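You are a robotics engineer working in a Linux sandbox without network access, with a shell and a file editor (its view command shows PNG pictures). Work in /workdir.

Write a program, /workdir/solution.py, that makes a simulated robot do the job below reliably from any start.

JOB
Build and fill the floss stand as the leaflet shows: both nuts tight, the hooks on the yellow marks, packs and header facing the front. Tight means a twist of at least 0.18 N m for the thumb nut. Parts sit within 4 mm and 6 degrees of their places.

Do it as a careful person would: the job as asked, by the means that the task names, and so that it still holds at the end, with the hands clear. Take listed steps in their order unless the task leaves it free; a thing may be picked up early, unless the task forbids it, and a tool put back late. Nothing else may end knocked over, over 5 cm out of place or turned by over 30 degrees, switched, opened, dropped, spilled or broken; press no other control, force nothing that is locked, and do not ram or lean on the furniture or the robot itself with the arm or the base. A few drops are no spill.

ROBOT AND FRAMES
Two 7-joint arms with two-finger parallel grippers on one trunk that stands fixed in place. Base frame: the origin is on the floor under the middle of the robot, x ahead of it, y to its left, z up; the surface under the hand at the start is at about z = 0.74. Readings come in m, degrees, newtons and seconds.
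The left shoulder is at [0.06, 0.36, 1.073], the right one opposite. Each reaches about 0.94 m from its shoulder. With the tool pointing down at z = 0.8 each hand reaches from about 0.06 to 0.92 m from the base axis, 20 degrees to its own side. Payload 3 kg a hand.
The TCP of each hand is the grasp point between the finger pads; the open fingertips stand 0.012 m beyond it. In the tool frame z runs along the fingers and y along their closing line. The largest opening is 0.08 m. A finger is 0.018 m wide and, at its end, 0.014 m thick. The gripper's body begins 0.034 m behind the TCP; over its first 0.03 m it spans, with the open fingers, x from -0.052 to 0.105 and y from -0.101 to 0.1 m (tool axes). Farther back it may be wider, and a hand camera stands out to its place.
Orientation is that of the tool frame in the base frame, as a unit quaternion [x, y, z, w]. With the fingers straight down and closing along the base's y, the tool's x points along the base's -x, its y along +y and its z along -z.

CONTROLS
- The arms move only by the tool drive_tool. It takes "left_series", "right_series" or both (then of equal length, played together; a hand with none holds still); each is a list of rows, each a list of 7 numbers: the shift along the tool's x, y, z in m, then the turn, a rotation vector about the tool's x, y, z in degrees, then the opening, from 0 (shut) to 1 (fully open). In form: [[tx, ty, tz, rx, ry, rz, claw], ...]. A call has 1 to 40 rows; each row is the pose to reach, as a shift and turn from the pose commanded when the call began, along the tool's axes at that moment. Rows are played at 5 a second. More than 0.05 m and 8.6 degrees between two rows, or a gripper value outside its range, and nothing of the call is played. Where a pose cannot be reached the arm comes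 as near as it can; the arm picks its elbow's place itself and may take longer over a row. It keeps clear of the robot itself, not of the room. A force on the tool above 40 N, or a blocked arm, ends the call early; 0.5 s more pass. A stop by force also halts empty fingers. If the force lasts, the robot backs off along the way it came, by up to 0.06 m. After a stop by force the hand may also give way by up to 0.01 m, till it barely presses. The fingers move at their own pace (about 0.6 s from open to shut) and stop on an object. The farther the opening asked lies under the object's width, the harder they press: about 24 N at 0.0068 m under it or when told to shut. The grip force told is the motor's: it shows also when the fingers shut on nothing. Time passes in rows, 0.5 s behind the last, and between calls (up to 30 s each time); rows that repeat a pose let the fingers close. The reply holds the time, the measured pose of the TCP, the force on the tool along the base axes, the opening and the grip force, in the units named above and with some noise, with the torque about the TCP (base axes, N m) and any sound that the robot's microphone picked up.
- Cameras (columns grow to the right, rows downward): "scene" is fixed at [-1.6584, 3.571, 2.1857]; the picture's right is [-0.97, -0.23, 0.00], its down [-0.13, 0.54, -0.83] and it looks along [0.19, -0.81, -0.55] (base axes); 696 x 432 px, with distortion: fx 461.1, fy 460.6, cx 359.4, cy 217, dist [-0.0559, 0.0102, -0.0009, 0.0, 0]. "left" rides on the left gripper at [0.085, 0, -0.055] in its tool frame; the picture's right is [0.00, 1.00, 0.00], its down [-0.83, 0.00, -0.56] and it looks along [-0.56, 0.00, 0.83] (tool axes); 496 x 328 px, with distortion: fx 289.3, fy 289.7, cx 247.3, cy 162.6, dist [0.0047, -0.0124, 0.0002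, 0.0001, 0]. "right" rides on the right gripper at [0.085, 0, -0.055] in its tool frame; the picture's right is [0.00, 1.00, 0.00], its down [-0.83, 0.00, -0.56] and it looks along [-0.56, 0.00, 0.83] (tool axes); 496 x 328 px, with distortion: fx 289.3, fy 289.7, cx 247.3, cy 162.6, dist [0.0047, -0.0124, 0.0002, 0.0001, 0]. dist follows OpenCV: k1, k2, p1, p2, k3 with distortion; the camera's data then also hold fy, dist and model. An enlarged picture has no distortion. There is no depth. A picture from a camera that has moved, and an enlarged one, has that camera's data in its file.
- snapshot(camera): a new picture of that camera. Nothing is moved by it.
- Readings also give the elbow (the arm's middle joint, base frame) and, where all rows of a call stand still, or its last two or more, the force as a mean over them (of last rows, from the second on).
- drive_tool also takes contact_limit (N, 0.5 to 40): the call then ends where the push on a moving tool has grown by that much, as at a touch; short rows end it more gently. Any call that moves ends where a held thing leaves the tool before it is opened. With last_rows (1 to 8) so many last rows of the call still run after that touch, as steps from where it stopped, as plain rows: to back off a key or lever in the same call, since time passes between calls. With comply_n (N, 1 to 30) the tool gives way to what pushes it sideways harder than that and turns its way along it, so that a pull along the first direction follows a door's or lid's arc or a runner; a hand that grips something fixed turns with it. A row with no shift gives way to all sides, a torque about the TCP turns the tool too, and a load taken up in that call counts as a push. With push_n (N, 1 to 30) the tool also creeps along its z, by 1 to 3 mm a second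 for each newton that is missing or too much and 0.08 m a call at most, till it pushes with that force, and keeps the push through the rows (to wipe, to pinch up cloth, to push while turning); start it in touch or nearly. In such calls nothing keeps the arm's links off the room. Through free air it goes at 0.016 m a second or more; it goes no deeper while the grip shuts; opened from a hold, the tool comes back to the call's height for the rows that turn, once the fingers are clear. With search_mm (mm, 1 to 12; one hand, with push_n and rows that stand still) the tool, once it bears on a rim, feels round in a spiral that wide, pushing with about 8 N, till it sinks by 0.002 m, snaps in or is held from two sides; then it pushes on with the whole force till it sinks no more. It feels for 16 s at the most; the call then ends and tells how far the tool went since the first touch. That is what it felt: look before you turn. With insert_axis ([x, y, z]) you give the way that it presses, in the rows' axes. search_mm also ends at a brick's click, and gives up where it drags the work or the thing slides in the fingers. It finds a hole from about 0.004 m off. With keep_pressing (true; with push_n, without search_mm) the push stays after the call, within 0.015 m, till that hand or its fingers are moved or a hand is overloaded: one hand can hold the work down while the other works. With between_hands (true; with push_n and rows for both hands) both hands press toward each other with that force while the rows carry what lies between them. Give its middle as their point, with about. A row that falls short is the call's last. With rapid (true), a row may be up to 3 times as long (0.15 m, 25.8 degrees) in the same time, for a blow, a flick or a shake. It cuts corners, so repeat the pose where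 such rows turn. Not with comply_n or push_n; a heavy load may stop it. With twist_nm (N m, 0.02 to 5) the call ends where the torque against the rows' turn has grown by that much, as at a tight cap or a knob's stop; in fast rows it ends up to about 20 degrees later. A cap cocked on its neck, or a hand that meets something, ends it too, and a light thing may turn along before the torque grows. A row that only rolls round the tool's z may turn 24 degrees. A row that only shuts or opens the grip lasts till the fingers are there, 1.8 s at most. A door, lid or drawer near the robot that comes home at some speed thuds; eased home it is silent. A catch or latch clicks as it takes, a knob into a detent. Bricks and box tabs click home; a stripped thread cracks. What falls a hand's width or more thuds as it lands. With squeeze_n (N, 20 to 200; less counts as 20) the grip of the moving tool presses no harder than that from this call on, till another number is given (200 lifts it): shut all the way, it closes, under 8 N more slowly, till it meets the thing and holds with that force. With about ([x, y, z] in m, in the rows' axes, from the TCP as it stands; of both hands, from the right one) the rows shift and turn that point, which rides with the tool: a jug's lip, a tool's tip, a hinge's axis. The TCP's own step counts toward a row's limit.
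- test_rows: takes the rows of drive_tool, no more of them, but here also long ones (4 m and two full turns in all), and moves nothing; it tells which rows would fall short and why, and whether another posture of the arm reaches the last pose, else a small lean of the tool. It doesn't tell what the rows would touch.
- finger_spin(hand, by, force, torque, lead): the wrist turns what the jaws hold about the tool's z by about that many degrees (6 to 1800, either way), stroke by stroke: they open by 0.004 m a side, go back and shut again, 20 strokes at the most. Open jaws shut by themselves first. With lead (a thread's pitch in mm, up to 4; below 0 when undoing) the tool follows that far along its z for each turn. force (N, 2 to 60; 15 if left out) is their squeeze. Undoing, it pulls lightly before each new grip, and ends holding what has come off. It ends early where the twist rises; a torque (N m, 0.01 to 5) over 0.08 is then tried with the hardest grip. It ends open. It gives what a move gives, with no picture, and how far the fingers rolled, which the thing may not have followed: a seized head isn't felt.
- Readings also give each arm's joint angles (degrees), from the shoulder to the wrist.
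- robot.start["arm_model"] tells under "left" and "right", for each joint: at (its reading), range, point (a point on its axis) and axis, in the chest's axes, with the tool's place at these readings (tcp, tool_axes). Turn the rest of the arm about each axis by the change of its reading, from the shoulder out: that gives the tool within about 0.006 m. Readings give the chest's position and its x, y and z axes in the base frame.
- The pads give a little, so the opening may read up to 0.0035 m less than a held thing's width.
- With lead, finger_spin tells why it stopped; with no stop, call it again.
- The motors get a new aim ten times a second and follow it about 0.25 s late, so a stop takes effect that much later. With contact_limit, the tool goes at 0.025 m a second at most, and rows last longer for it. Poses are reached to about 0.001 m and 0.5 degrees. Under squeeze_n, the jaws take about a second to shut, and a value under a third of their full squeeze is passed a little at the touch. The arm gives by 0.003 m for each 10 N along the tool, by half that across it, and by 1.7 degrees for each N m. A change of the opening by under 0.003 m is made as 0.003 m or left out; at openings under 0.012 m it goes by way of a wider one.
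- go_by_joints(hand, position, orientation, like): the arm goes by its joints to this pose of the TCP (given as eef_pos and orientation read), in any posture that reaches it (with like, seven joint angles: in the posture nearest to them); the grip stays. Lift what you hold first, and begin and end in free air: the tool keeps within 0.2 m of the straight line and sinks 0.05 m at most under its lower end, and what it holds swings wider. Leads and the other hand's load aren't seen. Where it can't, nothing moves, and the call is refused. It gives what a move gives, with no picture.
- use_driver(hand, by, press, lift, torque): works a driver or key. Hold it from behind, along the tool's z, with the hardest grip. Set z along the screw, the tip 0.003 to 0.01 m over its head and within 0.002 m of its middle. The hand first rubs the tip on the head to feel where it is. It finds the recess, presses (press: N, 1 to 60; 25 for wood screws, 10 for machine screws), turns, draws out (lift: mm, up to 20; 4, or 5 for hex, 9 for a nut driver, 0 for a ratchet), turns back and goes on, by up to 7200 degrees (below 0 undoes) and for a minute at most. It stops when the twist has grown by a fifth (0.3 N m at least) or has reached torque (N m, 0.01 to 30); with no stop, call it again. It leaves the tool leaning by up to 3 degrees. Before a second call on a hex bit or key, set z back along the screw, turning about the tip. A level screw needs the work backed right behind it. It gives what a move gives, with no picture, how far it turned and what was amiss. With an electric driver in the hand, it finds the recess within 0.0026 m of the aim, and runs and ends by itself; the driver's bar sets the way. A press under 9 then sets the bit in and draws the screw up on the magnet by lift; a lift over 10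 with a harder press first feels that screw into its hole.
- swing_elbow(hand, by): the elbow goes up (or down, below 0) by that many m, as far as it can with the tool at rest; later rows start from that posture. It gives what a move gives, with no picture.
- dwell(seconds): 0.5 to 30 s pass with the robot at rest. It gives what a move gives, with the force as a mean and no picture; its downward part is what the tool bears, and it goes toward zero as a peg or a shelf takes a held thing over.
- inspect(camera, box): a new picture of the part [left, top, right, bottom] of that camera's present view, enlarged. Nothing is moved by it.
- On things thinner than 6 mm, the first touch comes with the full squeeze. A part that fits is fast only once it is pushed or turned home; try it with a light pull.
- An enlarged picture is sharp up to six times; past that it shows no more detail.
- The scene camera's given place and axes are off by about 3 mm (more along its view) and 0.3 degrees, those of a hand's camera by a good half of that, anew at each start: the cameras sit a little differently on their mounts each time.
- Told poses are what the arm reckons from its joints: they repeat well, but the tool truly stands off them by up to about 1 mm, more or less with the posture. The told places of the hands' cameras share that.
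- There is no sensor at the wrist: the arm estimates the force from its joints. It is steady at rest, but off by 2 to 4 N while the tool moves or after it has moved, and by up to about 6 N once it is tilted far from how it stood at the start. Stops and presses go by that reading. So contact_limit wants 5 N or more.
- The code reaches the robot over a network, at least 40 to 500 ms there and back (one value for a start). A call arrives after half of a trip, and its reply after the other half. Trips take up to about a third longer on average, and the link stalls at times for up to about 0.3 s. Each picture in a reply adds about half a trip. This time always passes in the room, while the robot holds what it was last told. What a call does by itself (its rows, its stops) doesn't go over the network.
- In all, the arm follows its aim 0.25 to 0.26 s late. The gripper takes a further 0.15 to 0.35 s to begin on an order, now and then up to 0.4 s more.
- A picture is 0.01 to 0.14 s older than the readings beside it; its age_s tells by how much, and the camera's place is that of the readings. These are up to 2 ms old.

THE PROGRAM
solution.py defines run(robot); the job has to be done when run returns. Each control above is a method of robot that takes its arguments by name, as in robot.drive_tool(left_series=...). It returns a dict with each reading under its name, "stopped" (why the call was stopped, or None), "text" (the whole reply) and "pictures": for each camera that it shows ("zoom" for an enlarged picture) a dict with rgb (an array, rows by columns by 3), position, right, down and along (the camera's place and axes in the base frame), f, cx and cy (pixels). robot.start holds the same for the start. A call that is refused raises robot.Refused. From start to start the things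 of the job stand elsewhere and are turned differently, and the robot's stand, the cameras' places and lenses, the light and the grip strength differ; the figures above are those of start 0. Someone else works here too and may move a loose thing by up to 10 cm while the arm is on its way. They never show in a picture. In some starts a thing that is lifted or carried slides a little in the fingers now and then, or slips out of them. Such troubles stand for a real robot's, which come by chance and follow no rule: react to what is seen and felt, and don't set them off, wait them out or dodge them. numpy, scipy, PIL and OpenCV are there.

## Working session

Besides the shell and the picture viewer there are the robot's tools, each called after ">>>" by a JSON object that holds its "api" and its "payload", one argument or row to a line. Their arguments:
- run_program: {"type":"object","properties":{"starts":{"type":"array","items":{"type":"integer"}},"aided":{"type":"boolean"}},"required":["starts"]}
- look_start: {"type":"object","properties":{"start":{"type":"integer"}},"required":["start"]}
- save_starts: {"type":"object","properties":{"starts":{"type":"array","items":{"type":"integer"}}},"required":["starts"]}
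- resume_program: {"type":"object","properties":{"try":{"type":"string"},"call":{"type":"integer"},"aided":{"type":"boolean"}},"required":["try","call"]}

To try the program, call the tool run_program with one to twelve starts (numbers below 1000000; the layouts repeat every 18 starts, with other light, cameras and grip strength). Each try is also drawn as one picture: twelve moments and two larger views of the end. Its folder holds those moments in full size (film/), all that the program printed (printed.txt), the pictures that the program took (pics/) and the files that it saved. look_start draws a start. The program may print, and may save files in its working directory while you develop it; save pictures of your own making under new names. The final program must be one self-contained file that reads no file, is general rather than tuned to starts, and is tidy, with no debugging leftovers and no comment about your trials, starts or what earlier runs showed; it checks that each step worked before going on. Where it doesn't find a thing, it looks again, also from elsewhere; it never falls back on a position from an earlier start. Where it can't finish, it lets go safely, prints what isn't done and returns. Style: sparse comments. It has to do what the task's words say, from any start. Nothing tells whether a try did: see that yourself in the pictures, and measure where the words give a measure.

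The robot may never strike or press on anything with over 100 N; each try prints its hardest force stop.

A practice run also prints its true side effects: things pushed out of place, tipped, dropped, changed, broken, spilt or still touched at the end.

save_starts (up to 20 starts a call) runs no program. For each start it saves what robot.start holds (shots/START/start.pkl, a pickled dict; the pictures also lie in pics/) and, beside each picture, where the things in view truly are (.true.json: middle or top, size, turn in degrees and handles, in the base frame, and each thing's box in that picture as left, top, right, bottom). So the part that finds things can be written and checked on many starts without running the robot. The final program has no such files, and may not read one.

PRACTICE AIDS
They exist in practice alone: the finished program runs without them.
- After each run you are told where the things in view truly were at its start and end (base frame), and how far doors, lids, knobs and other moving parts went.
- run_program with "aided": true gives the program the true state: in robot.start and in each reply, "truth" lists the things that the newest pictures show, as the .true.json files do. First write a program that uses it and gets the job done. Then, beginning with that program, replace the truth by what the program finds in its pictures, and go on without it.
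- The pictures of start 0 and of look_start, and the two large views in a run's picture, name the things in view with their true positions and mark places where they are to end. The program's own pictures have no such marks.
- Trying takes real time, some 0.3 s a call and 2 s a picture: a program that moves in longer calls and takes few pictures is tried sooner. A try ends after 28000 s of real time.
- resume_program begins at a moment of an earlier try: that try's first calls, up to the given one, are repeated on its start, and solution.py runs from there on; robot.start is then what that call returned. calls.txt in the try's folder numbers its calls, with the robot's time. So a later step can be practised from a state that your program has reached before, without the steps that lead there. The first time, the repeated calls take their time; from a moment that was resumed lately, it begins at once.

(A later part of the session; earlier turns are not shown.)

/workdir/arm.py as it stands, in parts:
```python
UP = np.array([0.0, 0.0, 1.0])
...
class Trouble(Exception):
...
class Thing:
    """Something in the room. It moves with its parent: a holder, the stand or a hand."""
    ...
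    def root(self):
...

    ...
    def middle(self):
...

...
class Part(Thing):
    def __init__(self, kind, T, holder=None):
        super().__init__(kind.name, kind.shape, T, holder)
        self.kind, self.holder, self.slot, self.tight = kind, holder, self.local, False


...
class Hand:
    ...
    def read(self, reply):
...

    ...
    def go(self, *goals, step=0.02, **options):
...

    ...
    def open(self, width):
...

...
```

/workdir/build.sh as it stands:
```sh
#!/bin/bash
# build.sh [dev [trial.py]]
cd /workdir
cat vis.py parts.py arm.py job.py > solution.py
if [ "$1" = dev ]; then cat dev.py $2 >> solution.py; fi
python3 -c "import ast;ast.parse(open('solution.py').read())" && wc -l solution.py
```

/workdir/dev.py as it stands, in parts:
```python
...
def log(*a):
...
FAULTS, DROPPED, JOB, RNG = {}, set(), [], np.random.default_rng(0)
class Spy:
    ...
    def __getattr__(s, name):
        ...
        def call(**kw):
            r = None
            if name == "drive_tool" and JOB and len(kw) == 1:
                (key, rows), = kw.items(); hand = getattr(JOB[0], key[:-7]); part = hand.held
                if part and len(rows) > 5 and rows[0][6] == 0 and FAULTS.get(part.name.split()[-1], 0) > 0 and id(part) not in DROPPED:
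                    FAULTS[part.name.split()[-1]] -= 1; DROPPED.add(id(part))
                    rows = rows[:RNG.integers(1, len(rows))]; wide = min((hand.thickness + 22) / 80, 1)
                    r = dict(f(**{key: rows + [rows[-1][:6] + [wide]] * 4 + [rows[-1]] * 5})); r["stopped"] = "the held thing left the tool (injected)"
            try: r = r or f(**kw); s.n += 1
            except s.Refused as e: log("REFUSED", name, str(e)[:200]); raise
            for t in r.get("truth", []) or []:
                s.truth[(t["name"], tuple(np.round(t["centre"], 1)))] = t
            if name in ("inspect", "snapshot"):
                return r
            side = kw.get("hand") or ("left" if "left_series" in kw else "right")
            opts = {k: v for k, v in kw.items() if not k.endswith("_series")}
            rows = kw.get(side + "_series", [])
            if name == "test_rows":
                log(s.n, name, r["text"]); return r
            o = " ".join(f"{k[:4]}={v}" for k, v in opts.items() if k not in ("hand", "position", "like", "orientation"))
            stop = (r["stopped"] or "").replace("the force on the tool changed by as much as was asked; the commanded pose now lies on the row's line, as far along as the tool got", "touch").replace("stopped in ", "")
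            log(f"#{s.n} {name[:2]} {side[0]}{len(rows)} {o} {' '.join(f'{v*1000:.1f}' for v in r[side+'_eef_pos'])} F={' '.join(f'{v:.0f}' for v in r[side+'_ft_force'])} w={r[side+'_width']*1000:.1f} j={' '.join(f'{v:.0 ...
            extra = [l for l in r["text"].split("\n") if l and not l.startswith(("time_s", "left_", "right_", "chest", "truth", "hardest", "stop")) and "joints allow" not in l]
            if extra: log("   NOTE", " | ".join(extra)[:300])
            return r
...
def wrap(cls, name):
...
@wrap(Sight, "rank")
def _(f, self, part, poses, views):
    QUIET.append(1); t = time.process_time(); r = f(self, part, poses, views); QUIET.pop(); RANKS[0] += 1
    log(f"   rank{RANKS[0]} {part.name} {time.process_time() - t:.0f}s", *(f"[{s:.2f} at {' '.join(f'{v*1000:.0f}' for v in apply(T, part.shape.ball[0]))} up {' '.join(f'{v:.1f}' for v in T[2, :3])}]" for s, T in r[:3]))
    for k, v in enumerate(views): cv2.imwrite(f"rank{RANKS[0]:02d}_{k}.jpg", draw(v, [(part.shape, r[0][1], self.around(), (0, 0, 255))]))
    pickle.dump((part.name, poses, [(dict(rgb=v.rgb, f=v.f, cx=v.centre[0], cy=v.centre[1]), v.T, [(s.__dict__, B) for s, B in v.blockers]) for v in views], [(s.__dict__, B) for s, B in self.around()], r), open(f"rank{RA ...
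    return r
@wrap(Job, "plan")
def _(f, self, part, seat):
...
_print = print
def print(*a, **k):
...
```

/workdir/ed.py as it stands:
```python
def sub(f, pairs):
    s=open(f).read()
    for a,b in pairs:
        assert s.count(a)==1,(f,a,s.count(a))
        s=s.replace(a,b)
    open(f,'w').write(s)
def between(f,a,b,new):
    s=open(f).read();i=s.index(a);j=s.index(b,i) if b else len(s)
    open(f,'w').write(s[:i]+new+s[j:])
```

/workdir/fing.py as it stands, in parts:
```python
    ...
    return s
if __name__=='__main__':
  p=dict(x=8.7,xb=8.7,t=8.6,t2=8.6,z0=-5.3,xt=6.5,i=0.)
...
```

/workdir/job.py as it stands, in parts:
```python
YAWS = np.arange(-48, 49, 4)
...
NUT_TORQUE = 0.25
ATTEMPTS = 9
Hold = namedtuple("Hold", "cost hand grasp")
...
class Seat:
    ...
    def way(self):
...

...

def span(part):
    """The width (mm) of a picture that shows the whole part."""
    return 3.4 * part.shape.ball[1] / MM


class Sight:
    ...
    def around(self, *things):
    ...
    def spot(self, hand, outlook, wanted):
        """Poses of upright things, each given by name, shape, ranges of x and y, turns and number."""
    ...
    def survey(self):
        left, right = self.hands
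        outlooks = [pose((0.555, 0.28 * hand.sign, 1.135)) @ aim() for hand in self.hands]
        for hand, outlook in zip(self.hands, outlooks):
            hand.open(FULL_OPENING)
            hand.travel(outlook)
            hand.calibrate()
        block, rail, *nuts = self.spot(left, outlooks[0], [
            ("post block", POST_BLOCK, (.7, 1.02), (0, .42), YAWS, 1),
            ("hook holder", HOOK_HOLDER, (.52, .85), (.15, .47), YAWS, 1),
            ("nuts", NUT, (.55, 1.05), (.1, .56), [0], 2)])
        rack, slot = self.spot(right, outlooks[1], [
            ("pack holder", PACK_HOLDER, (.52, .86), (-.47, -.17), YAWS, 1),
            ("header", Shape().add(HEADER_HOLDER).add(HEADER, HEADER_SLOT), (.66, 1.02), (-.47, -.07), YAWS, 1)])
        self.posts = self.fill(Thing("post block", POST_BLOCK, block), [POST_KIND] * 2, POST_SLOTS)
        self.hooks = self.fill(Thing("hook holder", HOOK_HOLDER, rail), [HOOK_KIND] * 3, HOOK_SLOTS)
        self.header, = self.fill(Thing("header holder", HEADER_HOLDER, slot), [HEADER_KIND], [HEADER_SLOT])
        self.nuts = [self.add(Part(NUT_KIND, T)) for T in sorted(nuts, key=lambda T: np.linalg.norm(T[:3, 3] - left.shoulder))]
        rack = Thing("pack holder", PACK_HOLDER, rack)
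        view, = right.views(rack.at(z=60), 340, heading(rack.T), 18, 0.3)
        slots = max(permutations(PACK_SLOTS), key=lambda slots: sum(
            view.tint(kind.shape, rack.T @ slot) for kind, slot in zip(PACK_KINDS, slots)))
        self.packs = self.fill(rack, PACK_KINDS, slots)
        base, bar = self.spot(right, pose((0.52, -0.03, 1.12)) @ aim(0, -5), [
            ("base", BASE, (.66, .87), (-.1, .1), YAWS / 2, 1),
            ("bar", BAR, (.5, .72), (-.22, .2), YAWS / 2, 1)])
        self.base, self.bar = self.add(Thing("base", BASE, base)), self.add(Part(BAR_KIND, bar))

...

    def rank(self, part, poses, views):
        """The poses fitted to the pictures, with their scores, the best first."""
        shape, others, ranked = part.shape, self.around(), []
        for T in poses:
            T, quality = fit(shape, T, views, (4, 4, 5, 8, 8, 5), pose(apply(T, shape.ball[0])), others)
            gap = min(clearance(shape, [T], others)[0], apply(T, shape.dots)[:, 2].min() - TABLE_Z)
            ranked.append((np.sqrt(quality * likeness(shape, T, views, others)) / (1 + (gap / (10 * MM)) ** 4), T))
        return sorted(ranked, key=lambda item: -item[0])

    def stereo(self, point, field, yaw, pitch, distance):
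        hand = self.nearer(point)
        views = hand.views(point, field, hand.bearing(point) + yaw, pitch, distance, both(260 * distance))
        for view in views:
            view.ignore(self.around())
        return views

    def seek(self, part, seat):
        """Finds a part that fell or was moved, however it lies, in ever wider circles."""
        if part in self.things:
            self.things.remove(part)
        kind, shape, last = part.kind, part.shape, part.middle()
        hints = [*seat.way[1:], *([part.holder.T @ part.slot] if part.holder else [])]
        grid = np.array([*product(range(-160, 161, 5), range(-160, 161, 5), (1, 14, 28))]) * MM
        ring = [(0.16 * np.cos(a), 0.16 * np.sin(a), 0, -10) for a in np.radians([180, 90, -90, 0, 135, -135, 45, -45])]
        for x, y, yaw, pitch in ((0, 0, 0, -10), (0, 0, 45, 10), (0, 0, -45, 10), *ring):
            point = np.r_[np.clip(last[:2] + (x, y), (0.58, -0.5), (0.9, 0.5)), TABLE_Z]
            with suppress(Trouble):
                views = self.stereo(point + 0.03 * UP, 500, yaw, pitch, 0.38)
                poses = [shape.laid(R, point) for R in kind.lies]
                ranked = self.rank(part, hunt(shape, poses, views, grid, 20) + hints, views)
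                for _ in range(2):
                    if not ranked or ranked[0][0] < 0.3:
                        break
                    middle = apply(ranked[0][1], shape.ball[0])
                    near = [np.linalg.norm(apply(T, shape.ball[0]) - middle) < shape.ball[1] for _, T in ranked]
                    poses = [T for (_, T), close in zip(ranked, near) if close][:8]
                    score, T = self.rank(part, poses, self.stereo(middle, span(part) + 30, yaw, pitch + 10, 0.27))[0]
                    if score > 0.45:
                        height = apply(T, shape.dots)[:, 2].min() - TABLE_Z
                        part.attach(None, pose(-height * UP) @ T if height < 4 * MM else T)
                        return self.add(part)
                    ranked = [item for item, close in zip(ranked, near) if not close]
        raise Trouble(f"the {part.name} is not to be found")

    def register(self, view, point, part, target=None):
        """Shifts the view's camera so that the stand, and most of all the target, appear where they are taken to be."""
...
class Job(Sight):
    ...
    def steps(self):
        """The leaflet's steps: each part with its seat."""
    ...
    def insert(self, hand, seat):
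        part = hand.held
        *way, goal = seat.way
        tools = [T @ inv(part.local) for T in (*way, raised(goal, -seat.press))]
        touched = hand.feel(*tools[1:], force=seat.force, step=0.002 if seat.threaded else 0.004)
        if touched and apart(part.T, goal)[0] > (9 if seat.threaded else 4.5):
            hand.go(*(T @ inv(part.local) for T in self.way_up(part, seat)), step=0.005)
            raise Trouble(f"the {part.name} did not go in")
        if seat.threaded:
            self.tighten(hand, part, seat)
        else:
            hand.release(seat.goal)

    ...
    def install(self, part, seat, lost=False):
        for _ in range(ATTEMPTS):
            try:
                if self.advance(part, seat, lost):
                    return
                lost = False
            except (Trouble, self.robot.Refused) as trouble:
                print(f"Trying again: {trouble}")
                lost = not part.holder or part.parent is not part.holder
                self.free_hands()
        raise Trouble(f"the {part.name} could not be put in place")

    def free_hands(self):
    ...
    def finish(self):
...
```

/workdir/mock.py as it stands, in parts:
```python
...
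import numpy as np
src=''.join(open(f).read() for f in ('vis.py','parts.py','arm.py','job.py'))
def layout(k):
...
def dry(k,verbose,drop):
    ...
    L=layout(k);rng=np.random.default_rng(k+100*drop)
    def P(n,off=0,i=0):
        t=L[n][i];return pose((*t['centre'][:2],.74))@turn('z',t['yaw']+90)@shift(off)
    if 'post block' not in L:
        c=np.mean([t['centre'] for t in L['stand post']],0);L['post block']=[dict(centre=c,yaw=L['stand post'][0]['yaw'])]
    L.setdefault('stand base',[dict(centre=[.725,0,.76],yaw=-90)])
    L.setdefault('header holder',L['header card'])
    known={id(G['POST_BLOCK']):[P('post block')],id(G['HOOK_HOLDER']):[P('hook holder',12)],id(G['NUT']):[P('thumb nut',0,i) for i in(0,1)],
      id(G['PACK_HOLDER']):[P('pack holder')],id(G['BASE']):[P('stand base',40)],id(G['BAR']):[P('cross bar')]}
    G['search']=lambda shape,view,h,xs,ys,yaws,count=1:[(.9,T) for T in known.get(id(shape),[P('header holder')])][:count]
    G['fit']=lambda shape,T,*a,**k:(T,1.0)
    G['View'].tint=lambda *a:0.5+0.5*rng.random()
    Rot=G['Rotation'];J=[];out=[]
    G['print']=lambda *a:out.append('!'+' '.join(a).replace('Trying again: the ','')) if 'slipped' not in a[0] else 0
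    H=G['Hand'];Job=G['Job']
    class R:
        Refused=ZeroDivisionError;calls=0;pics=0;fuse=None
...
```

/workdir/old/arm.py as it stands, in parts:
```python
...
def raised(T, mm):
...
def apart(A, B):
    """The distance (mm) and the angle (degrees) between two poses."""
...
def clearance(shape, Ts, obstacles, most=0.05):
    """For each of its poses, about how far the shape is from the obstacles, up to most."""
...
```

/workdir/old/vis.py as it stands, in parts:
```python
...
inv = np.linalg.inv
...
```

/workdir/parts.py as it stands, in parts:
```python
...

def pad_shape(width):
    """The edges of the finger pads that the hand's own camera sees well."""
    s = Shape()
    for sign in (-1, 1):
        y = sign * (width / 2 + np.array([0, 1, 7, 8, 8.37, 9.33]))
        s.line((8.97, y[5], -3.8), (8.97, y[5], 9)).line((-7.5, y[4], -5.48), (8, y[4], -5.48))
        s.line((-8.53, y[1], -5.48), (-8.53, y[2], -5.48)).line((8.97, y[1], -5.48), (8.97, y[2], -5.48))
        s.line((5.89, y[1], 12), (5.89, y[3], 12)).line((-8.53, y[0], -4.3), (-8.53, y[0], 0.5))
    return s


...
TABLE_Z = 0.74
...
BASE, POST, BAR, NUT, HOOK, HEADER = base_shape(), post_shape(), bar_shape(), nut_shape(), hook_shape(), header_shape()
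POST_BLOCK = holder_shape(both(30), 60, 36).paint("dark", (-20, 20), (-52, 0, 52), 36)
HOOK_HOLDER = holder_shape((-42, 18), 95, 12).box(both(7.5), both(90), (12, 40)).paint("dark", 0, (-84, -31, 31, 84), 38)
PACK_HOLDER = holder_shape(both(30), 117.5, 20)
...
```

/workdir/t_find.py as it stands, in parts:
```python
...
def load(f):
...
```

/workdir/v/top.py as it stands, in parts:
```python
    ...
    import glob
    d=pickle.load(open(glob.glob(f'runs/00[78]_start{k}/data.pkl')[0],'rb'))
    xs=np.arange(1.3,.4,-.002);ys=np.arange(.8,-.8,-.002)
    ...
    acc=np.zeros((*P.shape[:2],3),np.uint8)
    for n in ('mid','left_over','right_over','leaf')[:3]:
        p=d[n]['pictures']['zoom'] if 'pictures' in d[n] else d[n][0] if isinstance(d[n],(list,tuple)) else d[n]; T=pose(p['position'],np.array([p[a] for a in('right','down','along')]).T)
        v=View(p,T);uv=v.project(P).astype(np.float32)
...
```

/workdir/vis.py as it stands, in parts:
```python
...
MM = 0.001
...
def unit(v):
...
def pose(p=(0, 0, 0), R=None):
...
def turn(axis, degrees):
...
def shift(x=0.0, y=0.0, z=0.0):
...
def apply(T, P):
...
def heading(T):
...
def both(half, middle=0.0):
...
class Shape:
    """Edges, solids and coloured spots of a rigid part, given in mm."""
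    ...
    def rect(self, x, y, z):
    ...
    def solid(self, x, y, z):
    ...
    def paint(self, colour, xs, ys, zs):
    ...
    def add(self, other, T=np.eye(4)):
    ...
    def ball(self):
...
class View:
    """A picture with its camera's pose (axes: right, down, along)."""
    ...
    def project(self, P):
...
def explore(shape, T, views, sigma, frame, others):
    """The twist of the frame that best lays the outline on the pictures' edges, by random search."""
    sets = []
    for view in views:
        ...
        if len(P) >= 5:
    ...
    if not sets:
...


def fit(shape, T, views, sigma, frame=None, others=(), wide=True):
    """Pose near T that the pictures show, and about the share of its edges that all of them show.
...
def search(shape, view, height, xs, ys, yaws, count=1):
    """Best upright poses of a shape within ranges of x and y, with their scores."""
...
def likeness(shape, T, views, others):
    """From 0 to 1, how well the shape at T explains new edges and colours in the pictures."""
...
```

View /workdir/v/a.png

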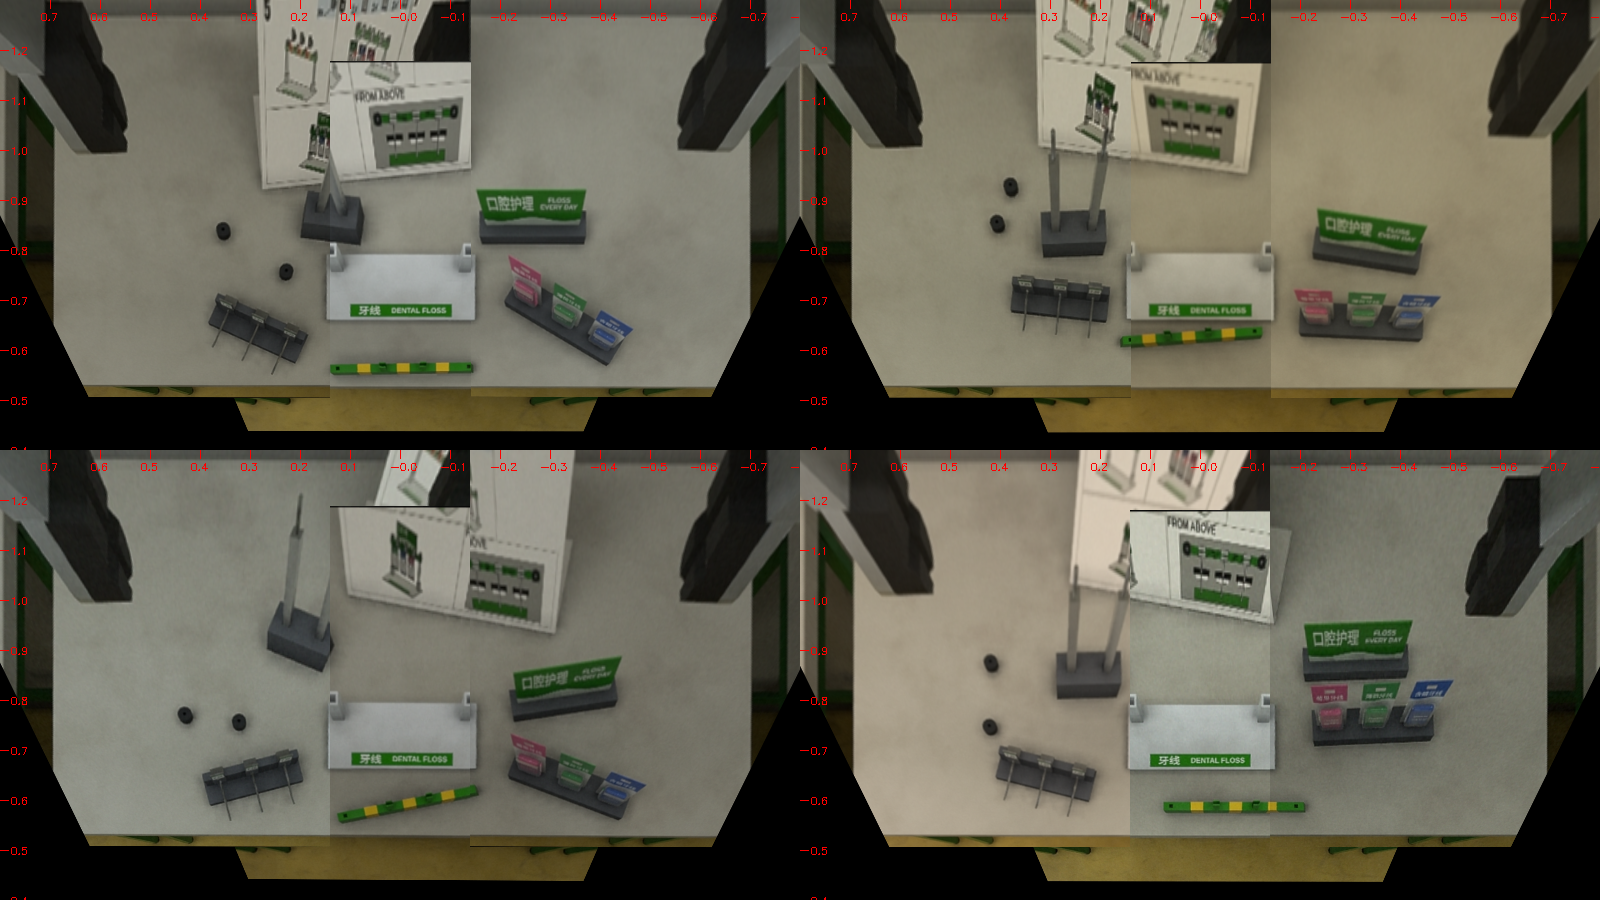

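```bash
cd /workdir; cat > v/leaf.py <<'E'
import pickle,numpy as np,cv2,sys,glob
exec(open('vis.py').read())
np.set_printoptions(precision=1,suppress=True)
def views(k,names):
    d=pickle.load(open(glob.glob(f'runs/00[78]_start{k}/data.pkl')[0],'rb'))
    for n in names:
        p=d[n]['pictures']['zoom'];yield View(p,pose(p['position'],np.array([p[a] for a in('right','down','along')]).T))
if __name__=='__main__':
  outs=[]
  for k,(x,y,yaw) in {18:(.94,.063,5),21:(.98,.115,-7),24:(.972,-.1,-10),27:(.995,.06,-12)}.items():
    vs=list(views(k,('leaf','mid','left_over','right_over')))
    S=Shape().rect(0,both(210),(0,297))
    T=pose((x,y,.745))@turn('z',yaw)@turn('y',30)
    for s in (8,4,2): T,q=fit(S,T,vs,(s,s,s/2,.01,s/2,s/3))
    print(k,T[:3,3]*1000,Rotation.from_matrix(T[:3,:3]).as_euler('ZYX',degrees=True),q)
    zs=np.arange(.32,-.02,-.0006);ys=np.arange(.24,-.24,-.0006)
    Z,Y=np.meshgrid(zs,ys,indexing='ij');P=apply(T,np.stack([0*Z,Y,Z],-1))
    im=cv2.remap(vs[0].rgb,vs[0].project(P).astype(np.float32),None,cv2.INTER_LINEAR)[:,:,::-1].copy()
    for y in np.arange(-.2,.21,.05): cv2.putText(im,f'|{y*1000:.0f}',(int((.24-y)/.0006),len(zs)-4),0,.4,(255,0,0))
    for z in np.arange(0,.31,.05): cv2.putText(im,f'_{z*1000:.0f}',(0,int((.32-z)/.0006)),0,.4,(255,0,0))
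    outs.append(im)
  cv2.imwrite('v/a.png',np.hstack([outs[0],outs[2]]))
E
python3 v/leaf.py
```

```text
18 [941.   66.9 743.3] [ 6.3 29.9  0.7] 0.7220296
21 [966.7 113.3 752.4] [-8.2 30.8 -0.6] 0.8182785
24 [ 968.7 -101.9  743.4] [-10.9  29.4  -0.4] 0.8146976
27 [994.4  60.3 740.6] [-10.5  29.    0.7] 0.62178165
```

View /workdir/v/a.png

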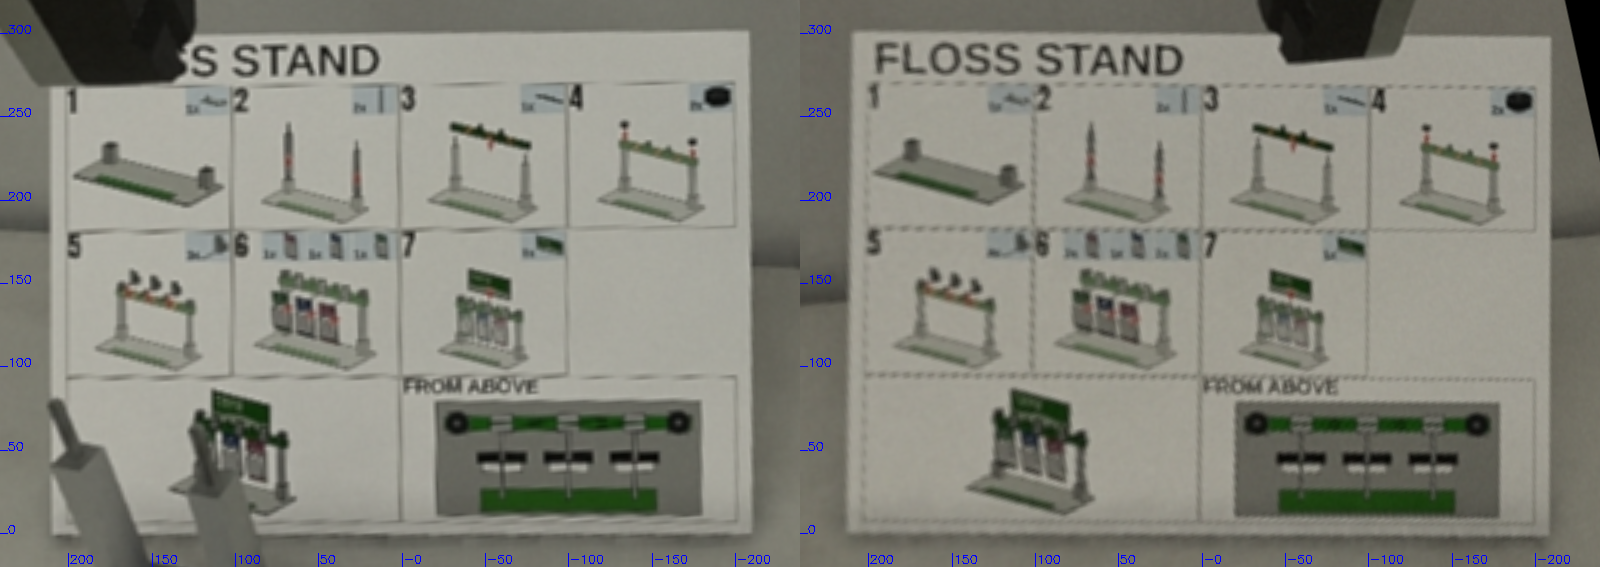

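```bash
cd /workdir && python3 - <<'E'
from ed import *
sub('parts.py',[('''def pad_shape(width):''','''def leaflet_shape():
    s = Shape().solid((0, 130), both(210), (0, 297)).rect(0, both(210), (0, 297)).rect(0, both(200), (6, 92))
    s.rect(0, (-178, -20), (9, 77)).rect(0, (-151, -47), (12, 25)).paint("green", 0, (-52, -80, -120, -146), 18)
    s.paint("dark", 0, (-33, -166), 65).paint("pale", 0, (-192, -8, 30, 180), (20, 60))
    return Shape().add(s, shift(z=3) @ turn("y", 30))


def pad_shape(width):'''),
('''POST_BLOCK = holder''','''LEAFLET = leaflet_shape()
POST_BLOCK = holder''')])
E
cat > v/leaf2.py <<'E'
import sys,time;sys.path.insert(0,'v')
from leaf import *
exec(open('parts.py').read())
for k in range(18,31):
    o=[]
    for v in views(k,('mid','right_over')):
        t=time.time();r=search(LEAFLET,v,.74,(.88,1.1),(-.2,.2),np.arange(-24,25,2),1)
        T,q=fit(LEAFLET,r[0][1],[v],(4,4,0,0,0,3))
        o.append(f'{r[0][0]:.2f} q{q:.2f} {T[:2,3]*1000} {heading(T):.0f} {time.time()-t:.0f}s')
    print(k,*o,sep=' | ')
E
python3 v/leaf2.py
```

```text
18 | 0.67 q0.70 [946.2  66.2] 4 0s | 0.77 q0.79 [942.4  66.2] 6 0s
19 | 0.76 q0.72 [976.7 -98. ] -4 0s | 0.81 q0.76 [975.5 -98.2] -4 0s
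20 | 0.82 q0.75 [1013.2   25.5] -8 0s | 0.62 q0.69 [1011.6   28.3] -10 0s
21 | 0.69 q0.61 [979.4 113.2] -8 0s | 0.77 q0.73 [979.3 117.7] -8 0s
22 | 0.66 q0.75 [941.1  59.5] 1 0s | 0.75 q0.78 [938.9  64.1] 1 0s
23 | 0.82 q0.83 [997.3  48.3] -5 0s | 0.63 q0.80 [995.2  46.9] -6 0s
24 | 0.69 q0.75 [ 970.3 -104.9] -10 0s | 0.76 q0.74 [ 970.7 -103.7] -9 0s
25 | 0.69 q0.72 [981.1  96.3] 9 0s | 0.59 q0.75 [981.3  97.1] 9 0s
26 | 0.80 q0.82 [1001.2   19. ] -11 0s | 0.60 q0.66 [996.5  20. ] -9 0s
27 | 0.80 q0.88 [989.   57.1] -10 0s | 0.53 q0.75 [988.8  58.5] -10 0s
28 | 0.68 q0.69 [956.1 104.4] -5 0s | 0.73 q0.79 [955.2 109.3] -6 0s
29 | 0.78 q0.70 [990.1  43.9] 17 0s | 0.66 q0.67 [986.7  42.2] 20 0s
30 | 0.60 q0.77 [ 871.5 -141.8] 11 0s | 0.75 q0.90 [ 870.2 -143.3] 11 0s
```

```bash
cd /workdir && python3 - <<'E'
from ed import *
sub('job.py',[('ATTEMPTS = 9','ATTEMPTS = 14'),
('''        rack = Thing("pack holder", PACK_HOLDER, rack)
''','''        with suppress(Trouble):
            self.add(Thing("leaflet", LEAFLET, *self.spot(right, outlooks[1], [("leaflet", LEAFLET, (.8, 1.1), (-.25, .25), YAWS / 2, 1)])))
        rack = Thing("pack holder", PACK_HOLDER, rack)
'''),
('''        *way, goal = seat.way
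        tools = [T @ inv(part.local) for T in (*way, raised(goal, -seat.press))]
''','''        *way, goal = seat.way
        tools = [T @ inv(part.local) for T in (*way, raised(goal, -seat.press))]
        for depth in (3, 5.5, 8):
            hand.go(pose(unit(way[0][:3, 3] - seat.way[1, :3, 3]) * -depth * MM) @ tools[0], step=0.004)
''')])
between('job.py','    def rank(self','    def stereo','''    def rank(self, part, poses, views, homes):
        """The poses fitted to the pictures, with their scores, the best first. Only at its homes may a part be in something."""
        shape, others, ranked = part.shape, self.around(), []
        for T in poses:
            T, quality = fit(shape, T, views, (4, 4, 5, 8, 8, 5), pose(apply(T, shape.ball[0])), others)
            gap = min(clearance(shape, [T], others)[0], apply(T, shape.dots)[:, 2].min() - TABLE_Z) * (not near(T, homes))
            doubt = 0.85 ** sum(np.linalg.norm(apply(T, shape.ball[0]) - point) < 25 * MM for point in part.misses)
            ranked.append((np.sqrt(quality * likeness(shape, T, views, others)) * doubt / (1 + (gap / (10 * MM)) ** 4), T))
        return sorted(ranked, key=lambda item: -item[0])

''')
sub('job.py',[('hints = [*seat.way[1:]','homes = [*seat.way[1:]'),('grid, 20) + hints, views)','grid, 20) + homes, views, homes)'),
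('yaw, pitch + 10, 0.27))[0]','yaw, pitch + 10, 0.27), homes)[0]'),
('near = [np.linalg.norm(apply(T, shape.ball[0]) - middle) < shape.ball[1] for _, T in ranked]','alike = [np.linalg.norm(apply(T, shape.ball[0]) - middle) < shape.ball[1] for _, T in ranked]'),
('zip(ranked, near) if close','zip(ranked, alike) if close'),('zip(ranked, near) if not close','zip(ranked, alike) if not close'),
('if height < 4 * MM else T)','if height < 4 * MM and not near(T, homes) else T)'),
('''        raise Trouble(f"the {part.name} is not to be found")

    def register''','''        part.misses.clear()
        raise Trouble(f"the {part.name} is not to be found")

    def register'''),
('''def span(part):''','''def near(T, poses):
    return any((apart(T, other) < (10, 12)).all() for other in poses)


def span(part):'''),
('''                lost = not part.holder or part.parent is not part.holder
''','''                lost = not part.holder or part.parent is not part.holder
                if part in self.things and not part.parent:
                    part.misses.append(part.middle())
''')])
sub('arm.py',[('self.kind, self.holder, self.slot, self.tight = kind, holder, self.local, False','self.kind, self.holder, self.slot = kind, holder, self.local\n        self.tight, self.misses = False, []')])
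sub('dev.py',[('def _(f, self, part, poses, views):','def _(f, self, part, poses, views, homes):'),('r = f(self, part, poses, views);','r = f(self, part, poses, views, homes);'),
('''            for t in r.get("truth", []) or []:
                s.truth[(t["name"], tuple(np.round(t["centre"], 1)))] = t
''','''            if r.get("truth"): s.truth = r["truth"]
'''),
('''@wrap(Job, "plan")''','''@wrap(Sight, "seek")
def _(f, self, part, seat):
    n, last = RANKS[0], part.middle(); key = dict(green="mint", blue="waxed", pink="berry").get(part.name.split()[0], part.name)
    try: return f(self, part, seat)
    finally:
        m = part.middle(); ts = [t for t in self.left.robot.truth if key in t["name"] and "holder" not in t["name"] and "block" not in t["name"]]
        t = min(ts, key=lambda t: np.linalg.norm(t["centre"] - m), default=None); c = lambda v: " ".join(f"{x:.0f}" for x in v)
        log(f"SEEK {part.name} from {c(last * 1000)} ranks {n + 1}-{RANKS[0]}", f"at {c(m * 1000)} up {' '.join(f'{v:.1f}' for v in part.T[2, :3])}" if part in self.things else "NONE",
            t and f"err {c((m - t['centre']) * 1000)} tilt {t['tilt']}")
        pickle.dump([(t.name, t.T, t is part, t.root() is self.base) for t in self.things], open(f"seek{RANKS[0]:02d}.pkl", "wb"))
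@wrap(Job, "plan")''')])
sub('mock.py',[("id(G['BAR']):[P('cross bar')]}","id(G['BAR']):[P('cross bar')],id(G['LEAFLET']):[pose((.98,0,.74))]}")])
E
cat > trial.py <<'E'
FAULTS.update(post=2, bar=1, nut=2, hook=3, pack=3, header=1)
ATTEMPTS = 5
def trial(robot):
    job = Job(robot); job.survey(); steps = job.steps()
    for k, (part, seat) in enumerate(steps):
        if seat.frame.root() is not job.base or k == 2 and any(p.root() is not job.base for p in job.posts): continue
        try: job.install(part, seat)
        except Trouble as e: print("GIVEN UP", part.name); job.finish()
    job.finish()
print = lambda *a, **k: _print(*a, **k) if "file" in k else log("SAY", *a)
E
cat > sumr.sh <<'E'
#!/bin/bash
# sumr.sh runprefix : one line per install
for d in runs/$1*; do echo "== $d"; grep -E "^(INSTALL|SEEK|PLAN|SAY|CRASH|REFUSED|DRAG)" $d/log.txt | sed -E 's/^PLAN .* (left|right) cost ([0-9.]+|inf) .* t=([0-9.]+) relay (None|.).*/P:\1,\2,t\3,\4/; s/,None//; s/,\($/,RELAY/; s/SAY Trying again: the [a-z]*( pack)? /!/; s/^SEEK [a-z]*( pack)? from [-0-9 ]* ranks/S/; s/^INSTALL (.*) from call /@\1 #/; s/slipped out of the fingers/slip/' | tr '\n' ' ' | tr '@' '\n' | cut -c1-${W:-520}; echo; done
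E
chmod +x sumr.sh; python3 mock.py 3; ./build.sh dev trial.py
```

```text
3 222 75 26s po:l5 po:l1 ba:r3 nu:l4 nu:l3 lay nu:r3 ho:l7 ho:l5 ho:l4 pa:r6 pa:r7 pa:r7 he:r1 OK
1591 solution.py
```

>>> {"api": "run_program", "payload": {
  "starts": [54,56,58,60],
  "aided": true
}}

```text
start 54: the program ran to its end; ended at 3466 s after 1062 calls; force stops 0; side effects: hs nut1 on the floor; hs berry on the floor; hs waxed broken; picture: runs/027_start54/film.png
truly, at the start (base frame, m): stand post middle [0.855, 0.17, 0.831], turned -97.0 degrees; stand post middle [0.846, 0.105, 0.831], turned -97.0 degrees; cross bar middle [0.562, -0.005, 0.759], turned -89.0 degrees; display hook middle [0.642, 0.352, 0.78], turned -114.0 degrees; display hook middle [0.616, 0.296, 0.78], turned -114.0 degrees; display hook middle [0.59, 0.239, 0.78], turned -114.0 degrees; mint floss pack middle [0.65, -0.321, 0.8], turned -121.0 degrees; waxed floss pack middle [0.609, -0.39, 0.8], turned -121.0 degrees; berry floss pack middle [0.691, -0.252, 0.8], turned -121.0 degrees; header card middle [0.84, -0.264, 0.784], turned -90.0 degrees; thumb nut middle [0.752, 0.23, 0.748], turned -121.0 degrees; thumb nut middle [0.832, 0.354, 0.748], turned -110.0 degrees; hook holder middle [0.64, 0.285, 0.76], turned -114.0 degrees; pack holder middle [0.657, -0.325, 0.75], turned -121.0 degrees; stand base middle [0.725, 0.0, 0.764], turned -90.0 degrees; header holder middle [0.84, -0.264, 0.75], turned -90.0 degrees
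truly, at the end (base frame, m): stand post middle [0.765, 0.125, 0.834], turned 180.0 degrees; stand post middle [0.765, -0.125, 0.834], turned -90.0 degrees; cross bar middle [0.764, 0.0, 0.908], turned -90.0 degrees; display hook middle [0.725, 0.075, 0.906], turned -90.0 degrees; display hook middle [0.725, 0.001, 0.906], turned -90.0 degrees; display hook middle [0.725, -0.075, 0.906], turned -90.0 degrees; mint floss pack middle [0.72, 0.075, 0.845], turned -90.0 degrees; waxed floss pack middle [0.595, -0.087, 0.747], turned -176.0 degrees; header card middle [0.871, -0.223, 0.759], turned -93.0 degrees; thumb nut middle [0.584, 0.276, 0.748], turned -94.0 degrees; thumb nut middle [1.094, 0.174, 0.008], turned -28.0 degrees; pack holder middle [0.655, -0.324, 0.75], turned -120.0 degrees; hook holder middle [0.639, 0.285, 0.76], turned -115.0 degrees; header holder middle [0.841, -0.264, 0.75], turned -90.0 degrees

start 56: the program ran to its end; ended at 2581 s after 824 calls; force stops 0; side effects: hs mint on the floor; hs waxed on the floor; hs berry broken; hs header is still touched; picture: runs/027_start56/film.png
truly, at the start (base frame, m): stand post middle [0.855, 0.286, 0.831], turned -63.0 degrees; stand post middle [0.885, 0.227, 0.831], turned -63.0 degrees; cross bar middle [0.609, 0.0, 0.759], turned -81.0 degrees; display hook middle [0.693, 0.372, 0.78], turned -117.0 degrees; display hook middle [0.665, 0.317, 0.78], turned -117.0 degrees; display hook middle [0.637, 0.262, 0.78], turned -117.0 degrees; mint floss pack middle [0.612, -0.302, 0.8], turned -88.0 degrees; waxed floss pack middle [0.615, -0.382, 0.8], turned -88.0 degrees; berry floss pack middle [0.61, -0.222, 0.8], turned -88.0 degrees; header card middle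 [0.832, -0.325, 0.784], turned -92.0 degrees; thumb nut middle [0.914, 0.387, 0.748], turned -116.0 degrees; thumb nut middle [0.849, 0.405, 0.748], turned -90.0 degrees; pack holder middle [0.62, -0.302, 0.75], turned -88.0 degrees; hook holder middle [0.688, 0.305, 0.76], turned -117.0 degrees; header holder middle [0.832, -0.325, 0.75], turned -92.0 degrees; post block middle [0.87, 0.257, 0.758], turned -63.0 degrees
truly, at the end (base frame, m): stand post middle [0.765, 0.125, 0.833], turned -91.0 degrees; stand post middle [0.765, -0.125, 0.833], turned -91.0 degrees; cross bar middle [0.765, 0.0, 0.907], turned -90.0 degrees; display hook middle [0.726, 0.075, 0.909], turned -90.0 degrees; display hook middle [0.726, 0.0, 0.909], turned -90.0 degrees; display hook middle [0.727, -0.075, 0.909], turned -90.0 degrees; mint floss pack middle [0.268, -0.316, 0.007], turned -88.0 degrees; berry floss pack middle [0.558, -0.143, 0.745], turned -99.0 degrees; header card middle [0.832, -0.325, 0.813], turned -92.0 degrees; thumb nut middle [0.765, -0.125, 0.916], turned -179.0 degrees; thumb nut middle [0.765, 0.125, 0.916], turned 60.0 degrees; header holder middle [0.832, -0.325, 0.75], turned -92.0 degrees; pack holder middle [0.62, -0.302, 0.75], turned -88.0 degrees; hook holder middle [0.687, 0.303, 0.76], turned -118.0 degrees; stand base middle [0.725, 0.0, 0.764], turned -90.0 degrees; post block middle [0.87, 0.257, 0.758], turned -63.0 degrees

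start 58: the program ran to its end; ended at 3423 s after 1067 calls; force stops 0; side effects: hs nut0 on the floor; picture: runs/027_start58/film.png
truly, at the start (base frame, m): stand post middle [0.811, 0.208, 0.831], turned -112.0 degrees; cross bar middle [0.59, -0.084, 0.759], turned -86.0 degrees; display hook middle [0.668, 0.359, 0.78], turned -85.0 degrees; mint floss pack middle [0.722, -0.303, 0.8], turned -92.0 degrees; waxed floss pack middle [0.719, -0.383, 0.8], turned -92.0 degrees; berry floss pack middle [0.724, -0.223, 0.8], turned -92.0 degrees; header card middle [0.87, -0.277, 0.784], turned -108.0 degrees; thumb nut middle [0.759, 0.431, 0.748], turned -120.0 degrees; thumb nut middle [0.822, 0.35, 0.748], turned -105.0 degrees; pack holder middle [0.73, -0.303, 0.75], turned -92.0 degrees
truly, at the end (base frame, m): stand post middle [0.765, 0.125, 0.833], turned 90.0 degrees; stand post middle [0.764, -0.125, 0.834], turned 180.0 degrees; cross bar middle [0.764, -0.001, 0.907], turned 90.0 degrees; display hook middle [0.726, 0.075, 0.908], turned -90.0 degrees; mint floss pack middle [0.576, -0.264, 0.747], turned -100.0 degrees; waxed floss pack middle [0.534, -0.044, 0.747], turned -97.0 degrees; berry floss pack middle [0.719, -0.075, 0.847], turned -91.0 degrees; header card middle [0.909, -0.313, 0.754], turned -108.0 degrees; thumb nut middle [0.74, -0.029, 0.008], turned -80.0 degrees; thumb nut middle [0.822, 0.35, 0.748], turned -105.0 degrees; hook holder middle [0.698, 0.299, 0.76], turned -85.0 degrees; pack holder middle [0.729, -0.303, 0.75], turned -92.0 degrees; post block middle [0.823, 0.238, 0.758], turned -111.0 degrees; header holder middle [0.87, -0.277, 0.75], turned -108.0 degrees

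start 60: the program ran to its end; ended at 4558 s after 1164 calls; force stops 0; side effects: hs hook1 on the floor; hs mint on the floor; hs berry broken; picture: runs/027_start60/film.png
truly, at the start (base frame, m): stand post middle [0.919, 0.235, 0.831], turned -113.0 degrees; stand post middle [0.893, 0.174, 0.831], turned -113.0 degrees; cross bar middle [0.588, -0.016, 0.759], turned -78.0 degrees; display hook middle [0.599, 0.351, 0.78], turned -75.0 degrees; display hook middle [0.615, 0.291, 0.78], turned -75.0 degrees; display hook middle [0.631, 0.231, 0.78], turned -75.0 degrees; mint floss pack middle [0.622, -0.332, 0.8], turned -110.0 degrees; waxed floss pack middle [0.594, -0.407, 0.8], turned -110.0 degrees; berry floss pack middle [0.65, -0.257, 0.8], turned -110.0 degrees; header card middle [0.797, -0.32, 0.784], turned -81.0 degrees; thumb nut middle [0.762, 0.43, 0.748], turned -114.0 degrees; thumb nut middle [0.748, 0.325, 0.748], turned -62.0 degrees; hook holder middle [0.641, 0.298, 0.76], turned -75.0 degrees; pack holder middle [0.63, -0.335, 0.75], turned -110.0 degrees; header holder middle [0.797, -0.32, 0.75], turned -81.0 degrees; stand base middle [0.725, 0.0, 0.764], turned -90.0 degrees
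truly, at the end (base frame, m): stand post middle [0.765, 0.125, 0.833], turned 179.0 degrees; stand post middle [0.765, -0.125, 0.833], turned -92.0 degrees; cross bar middle [0.765, 0.0, 0.907], turned -90.0 degrees; display hook middle [0.727, 0.076, 0.909], turned -90.0 degrees; display hook middle [-0.117, 0.549, 0.049], turned -24.0 degrees; display hook middle [0.727, -0.075, 0.909], turned -90.0 degrees; mint floss pack middle [0.466, -0.14, 0.007], turned 79.0 degrees; waxed floss pack middle [0.593, -0.407, 0.8], turned -109.0 degrees; berry floss pack middle [0.588, -0.214, 0.749], turned -104.0 degrees; header card middle [0.766, -0.001, 0.952], turned -90.0 degrees; thumb nut middle [0.765, -0.125, 0.916], turned 177.0 degrees; thumb nut middle [0.765, 0.125, 0.916], turned 23.0 degrees; pack holder middle [0.628, -0.334, 0.75], turned -109.0 degrees; hook holder middle [0.64, 0.297, 0.76], turned -76.0 degrees; header holder middle [0.798, -0.317, 0.75], turned -81.0 degrees
```

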